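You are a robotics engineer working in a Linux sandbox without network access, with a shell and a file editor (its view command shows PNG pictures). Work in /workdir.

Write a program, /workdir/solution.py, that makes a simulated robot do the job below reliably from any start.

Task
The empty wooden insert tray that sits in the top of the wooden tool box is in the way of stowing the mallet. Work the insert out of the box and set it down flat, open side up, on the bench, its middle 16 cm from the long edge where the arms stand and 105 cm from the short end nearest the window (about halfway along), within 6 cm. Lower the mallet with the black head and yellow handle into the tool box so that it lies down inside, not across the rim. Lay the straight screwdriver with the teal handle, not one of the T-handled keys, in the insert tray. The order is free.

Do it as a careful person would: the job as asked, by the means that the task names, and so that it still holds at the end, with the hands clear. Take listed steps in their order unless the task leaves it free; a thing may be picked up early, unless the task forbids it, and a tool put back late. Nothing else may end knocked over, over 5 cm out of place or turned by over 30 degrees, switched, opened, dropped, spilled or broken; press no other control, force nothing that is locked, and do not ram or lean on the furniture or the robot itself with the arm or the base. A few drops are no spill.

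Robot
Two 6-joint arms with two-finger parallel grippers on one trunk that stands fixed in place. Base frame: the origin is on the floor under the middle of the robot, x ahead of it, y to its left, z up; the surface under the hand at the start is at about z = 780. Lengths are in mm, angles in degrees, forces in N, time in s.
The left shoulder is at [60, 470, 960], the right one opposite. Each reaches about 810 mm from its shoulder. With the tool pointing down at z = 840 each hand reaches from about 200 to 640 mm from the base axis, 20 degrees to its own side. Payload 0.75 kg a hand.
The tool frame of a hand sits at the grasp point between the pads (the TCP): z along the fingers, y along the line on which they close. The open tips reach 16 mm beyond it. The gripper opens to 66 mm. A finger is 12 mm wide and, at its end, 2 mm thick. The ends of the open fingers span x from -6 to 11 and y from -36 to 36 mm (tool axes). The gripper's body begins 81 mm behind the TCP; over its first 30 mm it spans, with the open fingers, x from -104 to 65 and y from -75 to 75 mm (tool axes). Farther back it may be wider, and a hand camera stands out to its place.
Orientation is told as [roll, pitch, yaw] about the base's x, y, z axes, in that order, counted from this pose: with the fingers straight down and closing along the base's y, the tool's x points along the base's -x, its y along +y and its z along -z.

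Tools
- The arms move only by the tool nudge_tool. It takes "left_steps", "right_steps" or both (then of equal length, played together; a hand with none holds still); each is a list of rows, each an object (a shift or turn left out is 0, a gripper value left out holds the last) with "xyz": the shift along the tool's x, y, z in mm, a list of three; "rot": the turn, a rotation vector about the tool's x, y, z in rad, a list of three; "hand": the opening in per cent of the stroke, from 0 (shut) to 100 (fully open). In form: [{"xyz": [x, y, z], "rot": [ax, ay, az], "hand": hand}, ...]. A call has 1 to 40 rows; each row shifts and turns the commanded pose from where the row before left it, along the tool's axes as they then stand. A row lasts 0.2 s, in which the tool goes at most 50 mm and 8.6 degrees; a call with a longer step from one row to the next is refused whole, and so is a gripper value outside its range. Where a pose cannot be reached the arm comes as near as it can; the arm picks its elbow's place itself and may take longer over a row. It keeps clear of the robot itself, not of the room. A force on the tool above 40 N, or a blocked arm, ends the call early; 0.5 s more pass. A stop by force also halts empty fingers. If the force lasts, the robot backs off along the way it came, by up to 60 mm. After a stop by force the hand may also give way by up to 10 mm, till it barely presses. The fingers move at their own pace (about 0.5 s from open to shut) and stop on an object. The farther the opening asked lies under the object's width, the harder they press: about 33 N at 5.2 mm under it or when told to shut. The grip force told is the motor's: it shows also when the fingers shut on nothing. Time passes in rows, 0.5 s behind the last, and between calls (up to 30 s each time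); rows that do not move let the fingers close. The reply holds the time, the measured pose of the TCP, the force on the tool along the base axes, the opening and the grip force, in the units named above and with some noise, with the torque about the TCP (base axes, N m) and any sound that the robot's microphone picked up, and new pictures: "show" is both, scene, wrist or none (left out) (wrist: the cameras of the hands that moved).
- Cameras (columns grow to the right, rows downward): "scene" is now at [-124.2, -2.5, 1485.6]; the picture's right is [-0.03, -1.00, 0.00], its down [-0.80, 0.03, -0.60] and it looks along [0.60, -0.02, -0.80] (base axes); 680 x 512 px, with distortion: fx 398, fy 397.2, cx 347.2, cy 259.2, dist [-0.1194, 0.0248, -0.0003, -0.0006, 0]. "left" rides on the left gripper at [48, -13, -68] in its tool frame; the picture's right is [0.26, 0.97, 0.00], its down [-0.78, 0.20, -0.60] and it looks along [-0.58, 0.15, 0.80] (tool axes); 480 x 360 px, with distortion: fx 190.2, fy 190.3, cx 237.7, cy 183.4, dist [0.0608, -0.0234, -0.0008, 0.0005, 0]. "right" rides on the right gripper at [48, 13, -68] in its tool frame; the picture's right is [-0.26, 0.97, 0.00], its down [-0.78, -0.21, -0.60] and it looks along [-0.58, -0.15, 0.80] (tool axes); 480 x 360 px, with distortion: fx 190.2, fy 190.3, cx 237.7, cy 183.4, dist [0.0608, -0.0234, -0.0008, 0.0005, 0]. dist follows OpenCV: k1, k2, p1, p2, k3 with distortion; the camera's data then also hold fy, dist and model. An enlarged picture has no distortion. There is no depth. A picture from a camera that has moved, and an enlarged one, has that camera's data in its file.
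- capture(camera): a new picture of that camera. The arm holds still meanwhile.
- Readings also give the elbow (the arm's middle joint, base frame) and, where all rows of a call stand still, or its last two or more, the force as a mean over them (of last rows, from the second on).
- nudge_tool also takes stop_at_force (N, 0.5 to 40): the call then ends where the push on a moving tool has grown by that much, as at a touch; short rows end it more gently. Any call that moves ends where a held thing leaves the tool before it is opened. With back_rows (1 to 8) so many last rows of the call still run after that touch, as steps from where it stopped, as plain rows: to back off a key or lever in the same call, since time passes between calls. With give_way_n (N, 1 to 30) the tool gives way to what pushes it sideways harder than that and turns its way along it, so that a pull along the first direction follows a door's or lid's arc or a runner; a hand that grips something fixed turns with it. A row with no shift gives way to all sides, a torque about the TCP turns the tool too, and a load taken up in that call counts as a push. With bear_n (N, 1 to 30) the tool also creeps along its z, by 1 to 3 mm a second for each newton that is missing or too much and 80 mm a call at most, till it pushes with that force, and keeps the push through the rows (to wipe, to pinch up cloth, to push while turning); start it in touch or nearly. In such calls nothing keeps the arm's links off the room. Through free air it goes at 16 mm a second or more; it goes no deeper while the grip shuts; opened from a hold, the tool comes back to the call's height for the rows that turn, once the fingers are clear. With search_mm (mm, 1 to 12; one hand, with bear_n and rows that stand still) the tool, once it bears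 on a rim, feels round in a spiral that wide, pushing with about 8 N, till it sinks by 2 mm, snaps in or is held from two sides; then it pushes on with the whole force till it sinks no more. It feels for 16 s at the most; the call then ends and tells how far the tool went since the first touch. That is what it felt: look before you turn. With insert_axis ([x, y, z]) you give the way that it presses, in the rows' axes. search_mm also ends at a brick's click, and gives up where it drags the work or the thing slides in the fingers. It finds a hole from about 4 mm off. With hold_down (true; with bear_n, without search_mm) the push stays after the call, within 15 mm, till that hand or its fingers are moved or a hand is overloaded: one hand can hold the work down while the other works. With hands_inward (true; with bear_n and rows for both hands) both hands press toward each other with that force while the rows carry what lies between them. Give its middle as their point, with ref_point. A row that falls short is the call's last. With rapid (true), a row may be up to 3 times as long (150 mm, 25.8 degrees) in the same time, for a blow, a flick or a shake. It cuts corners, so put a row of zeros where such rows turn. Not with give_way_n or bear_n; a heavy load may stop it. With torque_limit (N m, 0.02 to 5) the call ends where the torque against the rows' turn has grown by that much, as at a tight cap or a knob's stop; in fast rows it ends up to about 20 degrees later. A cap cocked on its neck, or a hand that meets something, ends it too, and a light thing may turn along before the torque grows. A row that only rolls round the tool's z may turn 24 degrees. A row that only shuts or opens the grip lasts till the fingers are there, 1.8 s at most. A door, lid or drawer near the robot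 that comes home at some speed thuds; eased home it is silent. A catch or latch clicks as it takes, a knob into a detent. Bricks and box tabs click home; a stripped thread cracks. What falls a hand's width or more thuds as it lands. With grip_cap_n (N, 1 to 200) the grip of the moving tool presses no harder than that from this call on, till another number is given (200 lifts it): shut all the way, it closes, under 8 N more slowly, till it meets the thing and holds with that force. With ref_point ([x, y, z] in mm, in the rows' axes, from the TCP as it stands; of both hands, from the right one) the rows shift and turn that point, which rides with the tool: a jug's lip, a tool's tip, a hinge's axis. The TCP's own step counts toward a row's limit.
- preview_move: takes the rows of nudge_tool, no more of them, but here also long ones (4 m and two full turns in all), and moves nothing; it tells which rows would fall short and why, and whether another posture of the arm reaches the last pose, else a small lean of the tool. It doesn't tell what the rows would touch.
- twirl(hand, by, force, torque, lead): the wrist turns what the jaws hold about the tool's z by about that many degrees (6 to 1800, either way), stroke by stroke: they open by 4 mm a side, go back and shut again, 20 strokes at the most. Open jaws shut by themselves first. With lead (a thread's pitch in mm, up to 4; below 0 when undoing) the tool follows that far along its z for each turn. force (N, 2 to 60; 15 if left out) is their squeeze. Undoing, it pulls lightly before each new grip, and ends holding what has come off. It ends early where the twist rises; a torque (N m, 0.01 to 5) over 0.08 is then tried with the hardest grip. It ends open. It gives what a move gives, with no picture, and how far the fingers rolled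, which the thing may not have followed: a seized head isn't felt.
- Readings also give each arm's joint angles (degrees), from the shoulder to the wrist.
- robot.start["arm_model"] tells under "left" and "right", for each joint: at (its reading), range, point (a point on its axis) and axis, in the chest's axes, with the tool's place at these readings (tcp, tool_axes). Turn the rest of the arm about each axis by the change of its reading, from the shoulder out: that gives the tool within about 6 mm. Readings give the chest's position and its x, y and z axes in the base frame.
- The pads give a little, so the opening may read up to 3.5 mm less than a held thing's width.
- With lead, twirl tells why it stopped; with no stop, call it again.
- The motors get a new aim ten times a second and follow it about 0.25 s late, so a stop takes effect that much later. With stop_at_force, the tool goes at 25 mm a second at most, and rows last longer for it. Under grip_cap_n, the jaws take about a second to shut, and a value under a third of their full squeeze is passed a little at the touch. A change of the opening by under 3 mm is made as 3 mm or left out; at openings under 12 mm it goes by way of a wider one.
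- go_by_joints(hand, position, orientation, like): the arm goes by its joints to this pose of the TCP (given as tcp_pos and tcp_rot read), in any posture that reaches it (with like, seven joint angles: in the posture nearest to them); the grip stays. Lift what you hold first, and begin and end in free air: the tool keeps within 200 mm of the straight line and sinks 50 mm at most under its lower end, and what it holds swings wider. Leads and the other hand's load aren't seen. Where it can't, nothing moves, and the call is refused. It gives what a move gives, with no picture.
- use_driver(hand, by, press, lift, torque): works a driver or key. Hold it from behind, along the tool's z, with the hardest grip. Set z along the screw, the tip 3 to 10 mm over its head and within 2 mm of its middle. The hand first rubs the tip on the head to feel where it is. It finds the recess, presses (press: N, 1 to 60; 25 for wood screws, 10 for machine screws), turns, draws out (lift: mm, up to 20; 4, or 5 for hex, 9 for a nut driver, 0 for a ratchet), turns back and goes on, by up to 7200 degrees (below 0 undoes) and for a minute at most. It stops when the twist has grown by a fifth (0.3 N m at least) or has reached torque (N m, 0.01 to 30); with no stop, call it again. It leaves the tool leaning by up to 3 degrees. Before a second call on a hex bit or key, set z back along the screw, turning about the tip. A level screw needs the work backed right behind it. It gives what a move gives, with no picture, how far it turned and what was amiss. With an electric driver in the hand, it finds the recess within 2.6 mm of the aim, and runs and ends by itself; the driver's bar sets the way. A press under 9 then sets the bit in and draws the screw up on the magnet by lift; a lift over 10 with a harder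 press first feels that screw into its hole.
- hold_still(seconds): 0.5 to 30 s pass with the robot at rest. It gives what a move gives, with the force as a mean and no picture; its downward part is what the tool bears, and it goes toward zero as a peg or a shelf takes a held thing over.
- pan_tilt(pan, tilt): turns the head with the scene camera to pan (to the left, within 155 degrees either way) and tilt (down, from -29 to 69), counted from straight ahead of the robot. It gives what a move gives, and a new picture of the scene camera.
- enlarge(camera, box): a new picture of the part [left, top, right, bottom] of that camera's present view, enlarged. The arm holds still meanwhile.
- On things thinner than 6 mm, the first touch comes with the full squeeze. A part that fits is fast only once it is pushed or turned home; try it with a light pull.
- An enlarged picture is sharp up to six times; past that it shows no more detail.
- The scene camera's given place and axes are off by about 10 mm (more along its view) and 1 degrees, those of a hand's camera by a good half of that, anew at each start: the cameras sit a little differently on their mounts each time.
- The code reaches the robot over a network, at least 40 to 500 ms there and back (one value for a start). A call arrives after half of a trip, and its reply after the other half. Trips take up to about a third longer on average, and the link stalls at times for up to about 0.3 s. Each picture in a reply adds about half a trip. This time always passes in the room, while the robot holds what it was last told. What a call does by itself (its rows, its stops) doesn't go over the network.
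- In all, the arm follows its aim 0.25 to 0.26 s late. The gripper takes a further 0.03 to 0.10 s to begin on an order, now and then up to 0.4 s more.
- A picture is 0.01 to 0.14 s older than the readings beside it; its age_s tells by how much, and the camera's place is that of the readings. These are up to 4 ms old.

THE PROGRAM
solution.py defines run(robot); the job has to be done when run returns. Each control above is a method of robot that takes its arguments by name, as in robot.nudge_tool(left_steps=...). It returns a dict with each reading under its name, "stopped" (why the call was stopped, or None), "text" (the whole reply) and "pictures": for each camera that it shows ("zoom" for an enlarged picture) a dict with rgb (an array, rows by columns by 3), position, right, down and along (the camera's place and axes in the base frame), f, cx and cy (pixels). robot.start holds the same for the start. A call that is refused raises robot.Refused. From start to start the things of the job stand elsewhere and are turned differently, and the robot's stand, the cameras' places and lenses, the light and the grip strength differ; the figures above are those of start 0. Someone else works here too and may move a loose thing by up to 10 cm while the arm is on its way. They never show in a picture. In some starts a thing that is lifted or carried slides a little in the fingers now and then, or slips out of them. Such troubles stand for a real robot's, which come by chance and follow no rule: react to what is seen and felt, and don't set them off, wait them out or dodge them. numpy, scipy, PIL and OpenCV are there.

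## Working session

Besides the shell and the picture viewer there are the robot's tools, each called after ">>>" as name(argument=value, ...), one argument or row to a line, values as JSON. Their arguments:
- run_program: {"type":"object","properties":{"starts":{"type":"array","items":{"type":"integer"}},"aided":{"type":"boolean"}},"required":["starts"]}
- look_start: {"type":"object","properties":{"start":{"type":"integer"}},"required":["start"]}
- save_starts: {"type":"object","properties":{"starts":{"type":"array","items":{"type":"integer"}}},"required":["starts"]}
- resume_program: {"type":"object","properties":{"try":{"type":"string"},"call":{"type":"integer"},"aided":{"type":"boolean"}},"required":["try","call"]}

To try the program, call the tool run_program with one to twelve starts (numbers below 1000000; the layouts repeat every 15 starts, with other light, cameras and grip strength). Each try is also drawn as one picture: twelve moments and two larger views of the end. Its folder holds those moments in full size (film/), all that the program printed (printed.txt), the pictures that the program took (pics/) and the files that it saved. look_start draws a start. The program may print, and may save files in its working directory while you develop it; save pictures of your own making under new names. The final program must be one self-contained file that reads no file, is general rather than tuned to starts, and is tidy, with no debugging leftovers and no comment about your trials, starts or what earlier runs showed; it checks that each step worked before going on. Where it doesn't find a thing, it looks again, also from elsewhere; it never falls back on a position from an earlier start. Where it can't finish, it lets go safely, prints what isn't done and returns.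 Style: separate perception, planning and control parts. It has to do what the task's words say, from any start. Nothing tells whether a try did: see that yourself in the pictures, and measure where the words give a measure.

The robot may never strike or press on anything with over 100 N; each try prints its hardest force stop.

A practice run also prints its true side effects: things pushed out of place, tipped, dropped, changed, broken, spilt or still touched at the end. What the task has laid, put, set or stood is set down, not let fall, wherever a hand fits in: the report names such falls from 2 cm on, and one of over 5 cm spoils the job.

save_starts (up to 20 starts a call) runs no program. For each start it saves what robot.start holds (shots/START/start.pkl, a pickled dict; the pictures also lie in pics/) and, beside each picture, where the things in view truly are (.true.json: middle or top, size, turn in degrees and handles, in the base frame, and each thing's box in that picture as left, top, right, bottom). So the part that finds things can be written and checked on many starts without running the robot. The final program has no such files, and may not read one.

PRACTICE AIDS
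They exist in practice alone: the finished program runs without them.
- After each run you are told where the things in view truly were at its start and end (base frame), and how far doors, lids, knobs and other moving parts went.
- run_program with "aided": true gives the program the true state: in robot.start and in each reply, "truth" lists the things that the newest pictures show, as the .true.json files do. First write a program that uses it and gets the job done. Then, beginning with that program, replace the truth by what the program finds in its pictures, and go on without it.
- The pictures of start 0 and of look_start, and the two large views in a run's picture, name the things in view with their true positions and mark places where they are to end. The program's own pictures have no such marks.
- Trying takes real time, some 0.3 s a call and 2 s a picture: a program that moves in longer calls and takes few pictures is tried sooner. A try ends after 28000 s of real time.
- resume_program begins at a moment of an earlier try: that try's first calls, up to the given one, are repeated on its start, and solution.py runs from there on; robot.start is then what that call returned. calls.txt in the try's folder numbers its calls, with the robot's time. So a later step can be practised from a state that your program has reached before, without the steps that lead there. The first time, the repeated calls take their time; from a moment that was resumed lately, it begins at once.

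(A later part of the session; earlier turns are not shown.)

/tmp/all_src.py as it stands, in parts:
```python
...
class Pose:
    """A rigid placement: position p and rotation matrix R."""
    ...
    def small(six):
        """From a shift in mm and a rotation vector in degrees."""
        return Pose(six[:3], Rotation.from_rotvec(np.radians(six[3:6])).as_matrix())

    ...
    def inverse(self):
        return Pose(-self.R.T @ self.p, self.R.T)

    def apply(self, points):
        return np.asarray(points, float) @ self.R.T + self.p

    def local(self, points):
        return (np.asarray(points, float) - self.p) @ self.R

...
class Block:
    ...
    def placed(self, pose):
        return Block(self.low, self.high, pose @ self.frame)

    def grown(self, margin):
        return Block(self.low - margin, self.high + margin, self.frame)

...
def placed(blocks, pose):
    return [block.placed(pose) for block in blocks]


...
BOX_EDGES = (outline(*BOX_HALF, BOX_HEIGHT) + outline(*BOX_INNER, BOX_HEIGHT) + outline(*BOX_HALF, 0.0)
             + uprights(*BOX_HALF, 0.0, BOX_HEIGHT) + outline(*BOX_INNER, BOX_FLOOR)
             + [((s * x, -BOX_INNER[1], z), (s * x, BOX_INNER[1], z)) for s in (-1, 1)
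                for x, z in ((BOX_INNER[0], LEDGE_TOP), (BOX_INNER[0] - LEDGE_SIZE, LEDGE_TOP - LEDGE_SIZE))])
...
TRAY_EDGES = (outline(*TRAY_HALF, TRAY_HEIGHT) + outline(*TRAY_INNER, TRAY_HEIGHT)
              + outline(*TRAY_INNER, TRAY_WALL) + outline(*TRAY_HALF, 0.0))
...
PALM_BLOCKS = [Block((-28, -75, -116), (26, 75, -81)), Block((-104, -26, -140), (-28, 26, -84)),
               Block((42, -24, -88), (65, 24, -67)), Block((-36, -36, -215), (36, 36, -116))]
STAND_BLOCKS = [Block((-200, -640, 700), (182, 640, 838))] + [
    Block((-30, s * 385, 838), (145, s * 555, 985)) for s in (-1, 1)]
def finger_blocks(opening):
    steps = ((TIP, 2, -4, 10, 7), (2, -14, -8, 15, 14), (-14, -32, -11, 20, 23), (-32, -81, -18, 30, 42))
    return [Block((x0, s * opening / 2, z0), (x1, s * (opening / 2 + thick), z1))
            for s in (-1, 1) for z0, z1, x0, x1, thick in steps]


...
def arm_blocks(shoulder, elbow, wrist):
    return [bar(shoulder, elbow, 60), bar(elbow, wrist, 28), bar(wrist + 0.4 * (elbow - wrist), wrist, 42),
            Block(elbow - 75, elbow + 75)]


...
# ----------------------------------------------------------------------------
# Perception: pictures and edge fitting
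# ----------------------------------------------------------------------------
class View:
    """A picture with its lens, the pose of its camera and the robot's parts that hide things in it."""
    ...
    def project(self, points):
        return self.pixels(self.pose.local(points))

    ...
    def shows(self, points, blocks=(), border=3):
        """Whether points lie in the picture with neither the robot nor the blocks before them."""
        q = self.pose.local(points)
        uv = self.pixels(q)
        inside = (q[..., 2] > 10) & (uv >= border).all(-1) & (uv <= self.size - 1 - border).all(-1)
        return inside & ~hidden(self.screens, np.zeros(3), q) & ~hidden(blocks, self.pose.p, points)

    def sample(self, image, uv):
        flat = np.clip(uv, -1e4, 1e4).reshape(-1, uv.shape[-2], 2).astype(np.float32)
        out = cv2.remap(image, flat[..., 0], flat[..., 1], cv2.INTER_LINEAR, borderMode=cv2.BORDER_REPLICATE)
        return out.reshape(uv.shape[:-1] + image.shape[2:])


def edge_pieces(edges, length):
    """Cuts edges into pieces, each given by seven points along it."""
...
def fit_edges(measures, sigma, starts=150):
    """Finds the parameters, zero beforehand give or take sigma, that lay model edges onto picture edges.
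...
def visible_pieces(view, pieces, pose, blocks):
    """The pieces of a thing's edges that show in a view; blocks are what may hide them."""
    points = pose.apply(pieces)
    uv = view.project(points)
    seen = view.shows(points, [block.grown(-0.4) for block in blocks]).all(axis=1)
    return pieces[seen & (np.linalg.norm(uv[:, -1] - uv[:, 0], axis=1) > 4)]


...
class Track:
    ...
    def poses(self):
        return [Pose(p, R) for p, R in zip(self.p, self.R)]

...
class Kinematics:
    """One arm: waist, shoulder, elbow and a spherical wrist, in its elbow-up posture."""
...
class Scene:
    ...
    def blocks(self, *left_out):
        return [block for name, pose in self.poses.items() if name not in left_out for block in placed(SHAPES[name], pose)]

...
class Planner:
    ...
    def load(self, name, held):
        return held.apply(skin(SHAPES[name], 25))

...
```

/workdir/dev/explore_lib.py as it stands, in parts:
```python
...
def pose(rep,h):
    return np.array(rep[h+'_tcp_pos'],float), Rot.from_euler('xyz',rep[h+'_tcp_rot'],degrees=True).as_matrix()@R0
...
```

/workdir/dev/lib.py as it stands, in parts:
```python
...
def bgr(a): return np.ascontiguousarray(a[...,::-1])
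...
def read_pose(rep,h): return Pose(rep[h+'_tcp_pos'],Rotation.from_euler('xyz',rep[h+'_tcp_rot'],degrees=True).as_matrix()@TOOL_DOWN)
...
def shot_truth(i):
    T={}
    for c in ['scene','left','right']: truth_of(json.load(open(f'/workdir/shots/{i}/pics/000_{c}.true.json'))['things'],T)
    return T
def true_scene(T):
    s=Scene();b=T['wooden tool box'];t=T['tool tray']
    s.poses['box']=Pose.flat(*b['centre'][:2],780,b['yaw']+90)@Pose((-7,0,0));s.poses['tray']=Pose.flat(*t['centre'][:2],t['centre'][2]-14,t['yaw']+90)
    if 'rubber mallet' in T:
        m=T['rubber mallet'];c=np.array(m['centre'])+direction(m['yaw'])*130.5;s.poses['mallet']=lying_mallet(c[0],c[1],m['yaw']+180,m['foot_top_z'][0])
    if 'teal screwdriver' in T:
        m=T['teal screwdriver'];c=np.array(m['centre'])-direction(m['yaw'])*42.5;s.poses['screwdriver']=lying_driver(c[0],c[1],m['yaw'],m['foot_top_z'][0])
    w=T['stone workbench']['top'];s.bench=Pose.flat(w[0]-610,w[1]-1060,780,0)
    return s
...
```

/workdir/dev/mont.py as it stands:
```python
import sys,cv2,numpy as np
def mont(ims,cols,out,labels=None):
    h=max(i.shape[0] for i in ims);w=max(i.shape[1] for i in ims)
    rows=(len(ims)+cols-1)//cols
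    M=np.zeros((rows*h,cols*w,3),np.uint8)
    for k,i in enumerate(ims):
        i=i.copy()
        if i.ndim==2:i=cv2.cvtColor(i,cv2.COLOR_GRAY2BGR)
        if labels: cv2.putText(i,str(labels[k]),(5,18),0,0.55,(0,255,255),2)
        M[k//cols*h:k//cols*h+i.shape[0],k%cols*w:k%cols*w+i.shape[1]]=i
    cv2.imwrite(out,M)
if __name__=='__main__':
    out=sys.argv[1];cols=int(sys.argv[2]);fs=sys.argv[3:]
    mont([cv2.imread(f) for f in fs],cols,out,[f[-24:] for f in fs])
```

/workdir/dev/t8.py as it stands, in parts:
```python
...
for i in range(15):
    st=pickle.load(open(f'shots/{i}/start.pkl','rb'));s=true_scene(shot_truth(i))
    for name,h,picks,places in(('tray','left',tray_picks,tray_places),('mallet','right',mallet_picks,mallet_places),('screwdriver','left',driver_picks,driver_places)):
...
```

View /workdir/view/a.png

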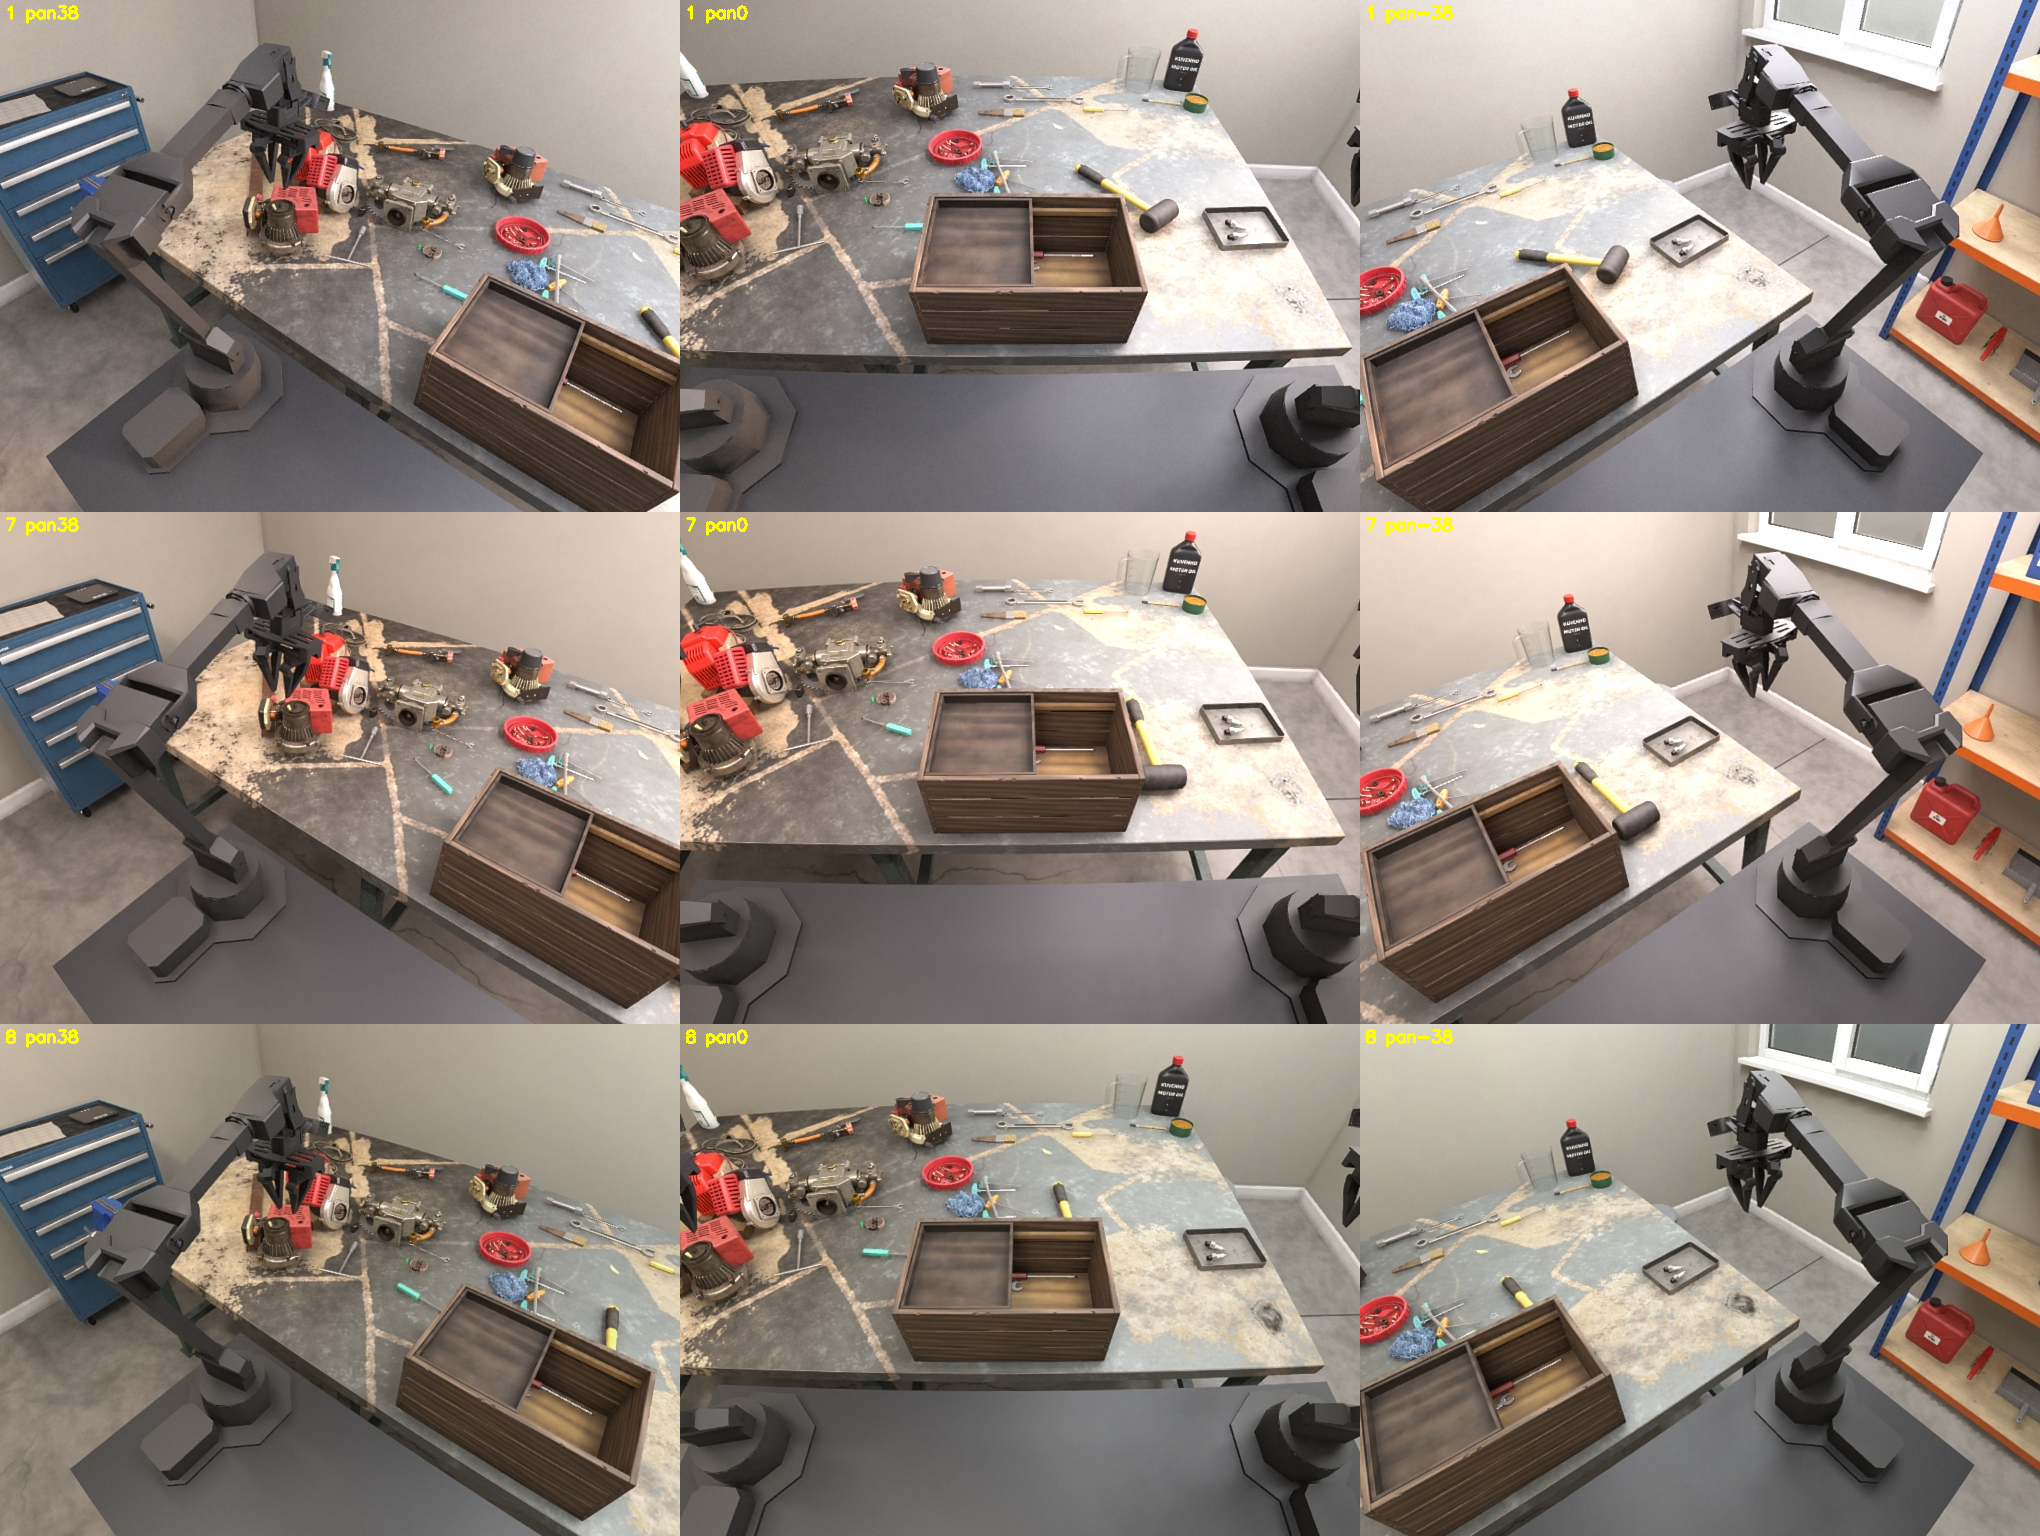

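```bash
cd /workdir; cat > dev/t10.py <<'EOF'
from lib import *
import pickle
out=[]
for i in range(40):
    rep=pickle.load(open(f'shots/{i}/start.pkl','rb'));T=shot_truth(i%15);s=true_scene(T)
    box,tray=s.poses['box'],s.poses['tray'];blocks=s.blocks('mallet','screwdriver')
    pieces=np.concatenate([box.apply(edge_pieces(BOX_EDGES,40)),tray.apply(edge_pieces(TRAY_EDGES,40))])
    arms={}
    for h in('left','right'):
        Tp=read_pose(rep,h);k=Kinematics(rep,h)
        arms[h]=(placed(finger_blocks(66),Tp),placed(PALM_BLOCKS,Tp)+arm_blocks(k.shoulder,np.array(rep[h+'_elbow']),Tp.apply((0,0,-200))))
    for c in ['scene','left','right']:
        scr=list(STAND_BLOCKS)
        for h in arms: scr+=arms[h][0]+(arms[h][1] if h!=c else [])
        v=View(rep['pictures'][c],scr);org=read_pose(rep,c) if c!='scene' else v.told;rel=org.inverse()@v.told
        vis=visible_pieces(v,pieces,Pose(),blocks)
        if len(vis)<15: continue
        x,sc,cov=fit_edges([(v,lambda x:(org@Pose.small(x)@rel).local(vis))],[8,8,8,3,3,3] if c!='scene' else [10,10,20,1,1,1],400)
        v.pose=org@Pose.small(x)@rel
        if sc>.55: out.append((i,c,v,s))
pickle.dump([(i,c,v.pose.p,v.pose.R) for i,c,v,s in out],open('/tmp/calib.pkl','wb'))
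import matplotlib;matplotlib.use('Agg');import matplotlib.pyplot as P
f,ax=P.subplots(1,2,figsize=(16,8))
for i,c,v,s in out:
    bl=s.blocks('mallet','screwdriver')
    g=np.stack(np.meshgrid(np.arange(400,900,40),np.arange(-600,450,40),[780]),-1).reshape(-1,3)
    for name,pts,col in(('mallet',[(x,y,8) for x in range(45,180,15) for y in(-5,0,5)],'y'),('mallet',[(0,y,20) for y in range(-35,36,15)]+[(x,0,10) for x in range(200,265,15)],'k'),('screwdriver',[(x,0,5) for x in range(-25,26,8)],'c'),('bench',g,'r'),('box',[(x,y,10) for x in(-60,0,60) for y in(-150,-100,-50)],'m')):
        if name!='bench' and name not in s.poses: continue
        p=s.poses[name].apply(pts) if name!='bench' else pts;p=p[v.shows(p,[b.grown(3 if name!='box' else -1) for b in bl])]
        if not len(p):continue
        rgb=v.sample(v.rgb.astype(np.float32),v.project(p)[None])[0]+12;l=np.log(rgb)
        ax[0].plot(l[:,0]-l[:,1],l[:,1]-l[:,2],col+'.',ms=2 if name=='bench' else 4,zorder=1 if name=='bench' else 2)
        ax[1].plot(rgb.max(1)-12,l[:,1]-l[:,2] if name!='screwdriver' else l[:,0]-l[:,1],col+'.',ms=2 if name=='bench' else 4,zorder=1 if name=='bench' else 2)
ax[0].set_xlabel('r-g');ax[0].set_ylabel('g-b');ax[0].grid();ax[1].grid();P.tight_layout();P.savefig('view/a.png',dpi=80)
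print(len(out))
EOF
python dev/t10.py 2>&1 | tail -5
```

```text
Traceback (most recent call last):
  File "/workdir/dev/t10.py", line 22, in <module>
    import matplotlib;matplotlib.use('Agg');import matplotlib.pyplot as P
    ^^^^^^^^^^^^^^^^^
ModuleNotFoundError: No module named 'matplotlib'
```

View /workdir/view/a.png

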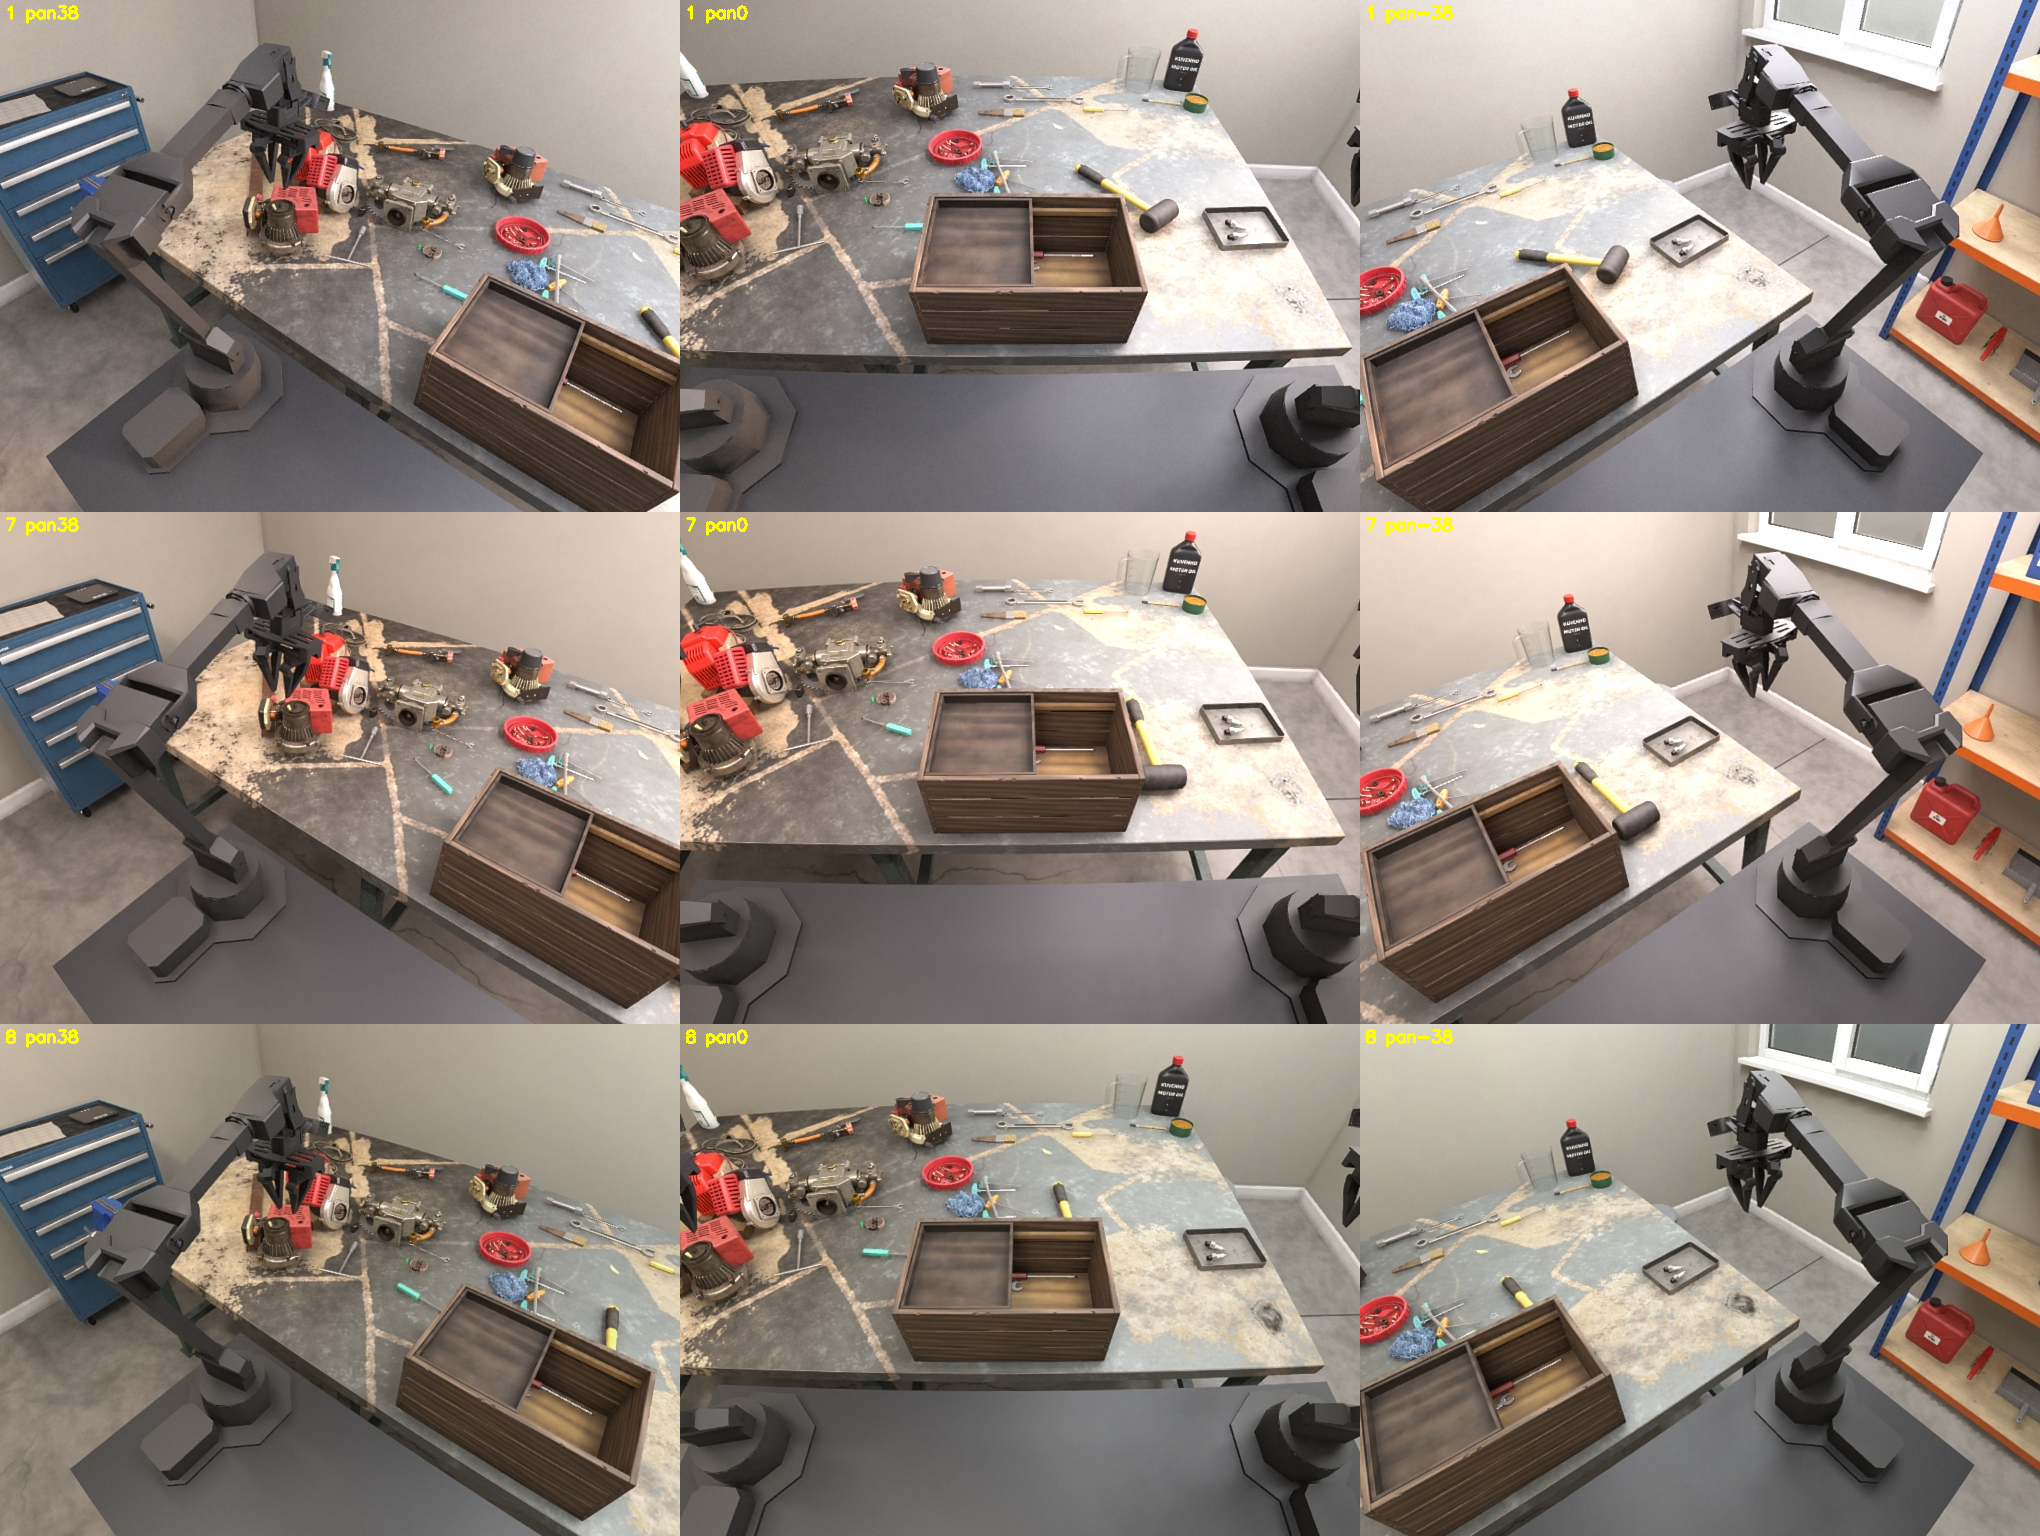

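```bash
cd /workdir; python - <<'EOF'
s=open('dev/t10.py').read()
s=s.replace("import matplotlib;matplotlib.use('Agg');import matplotlib.pyplot as P\nf,ax=P.subplots(1,2,figsize=(16,8))","""A=np.full((600,1200,3),255,np.uint8);C={'y':(0,170,220),'k':(0,0,0),'c':(180,180,0),'r':(170,170,255),'m':(200,0,200)};D=[]
for t in np.arange(-1.4,1.4,.2):
    cv2.line(A,(int(420+t*400),0),(int(420+t*400),600),(200,200,200) if abs(t)>.01 else(0,0,0));cv2.line(A,(0,int(480-t*400)),(1200,int(480-t*400)),(200,200,200) if abs(t)>.01 else(0,0,0))
""")
a=s.index("        ax[0].plot");
s=s[:a]+"""        for q,m in zip(l,rgb.max(1)-12): D.append((name!='bench',420+(q[0]-q[1])*400,480-(q[1]-q[2])*400,800+m*1.5,C[col]))
for _,u,v,m,c in sorted(D): cv2.circle(A,(int(u),int(v)),1,c,-1);cv2.circle(A,(int(m),int(v)),1,c,-1)
cv2.imwrite('view/a.png',A)
"""
open('dev/t10.py','w').write(s)
EOF
python dev/t10.py 2>&1 | tail -5
```

```text
(no output)
```

View /workdir/view/a.png

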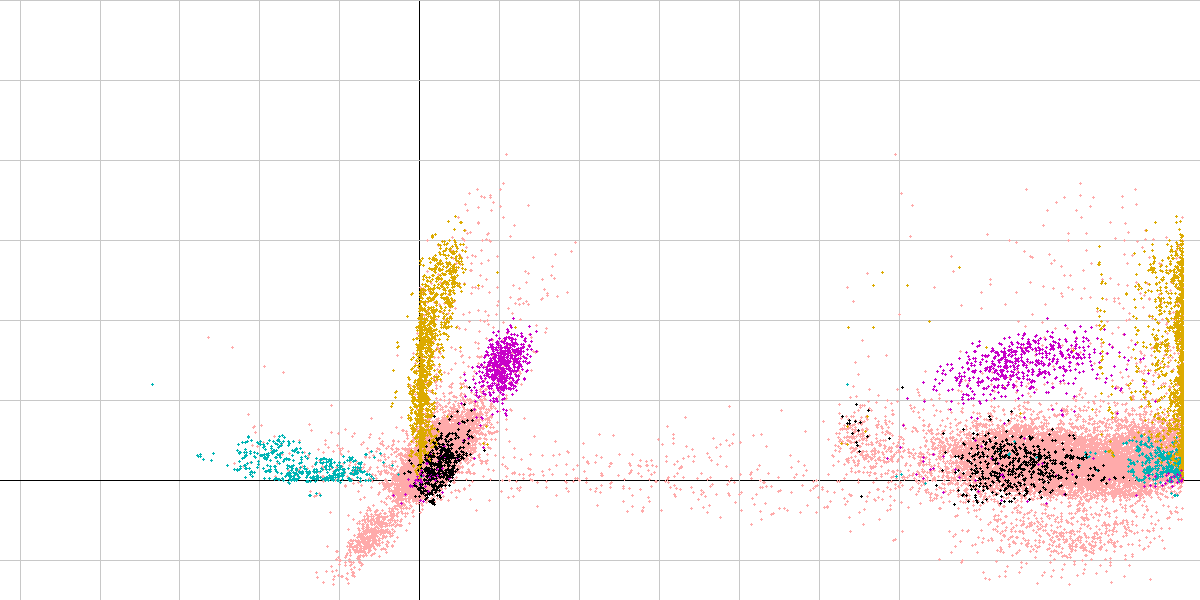

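```bash
cd /workdir; cat > dev/t11.py <<'EOF'
from lib import *
R=[]
for i in range(40):
    rep=pickle.load(open(f'shots/{i}/start.pkl','rb'))
    for c in('left','right','scene'):
        a=rep['pictures'][c]['rgb'];R.append(((a.min(2)>240).mean(),i,c,a))
R.sort(key=lambda r:-r[0])
print([(round(r[0],2),r[1],r[2][0]) for r in R[::6]])
sel=[r for r in R if r[2]=='right'][:3]+[r for r in R if r[2]=='left'][:3]+[r for r in R if r[2]=='scene'][:3]
mont([bgr(r[3][:360,100:580] if r[2]=='scene' else r[3]) for r in sel],3,'view/a.png',[f'{r[1]} {r[2]}' for r in sel])
EOF
python dev/t11.py
```

```text
[(np.float64(0.12), 1, 'r'), (np.float64(0.06), 34, 's'), (np.float64(0.04), 1, 's'), (np.float64(0.03), 9, 'r'), (np.float64(0.02), 34, 'l'), (np.float64(0.01), 11, 'l'), (np.float64(0.01), 33, 's'), (np.float64(0.01), 9, 'l'), (np.float64(0.01), 5, 's'), (np.float64(0.0), 27, 's'), (np.float64(0.0), 9, 's'), (np.float64(0.0), 37, 'r'), (np.float64(0.0), 37, 's'), (np.float64(0.0), 16, 'l'), (np.float64(0.0), 2, 'r'), (np.float64(0.0), 2, 'l'), (np.float64(0.0), 2, 's'), (np.float64(0.0), 1, 'l'), (np.float64(0.0), 14, 'r'), (np.float64(0.0), 26, 's')]
```

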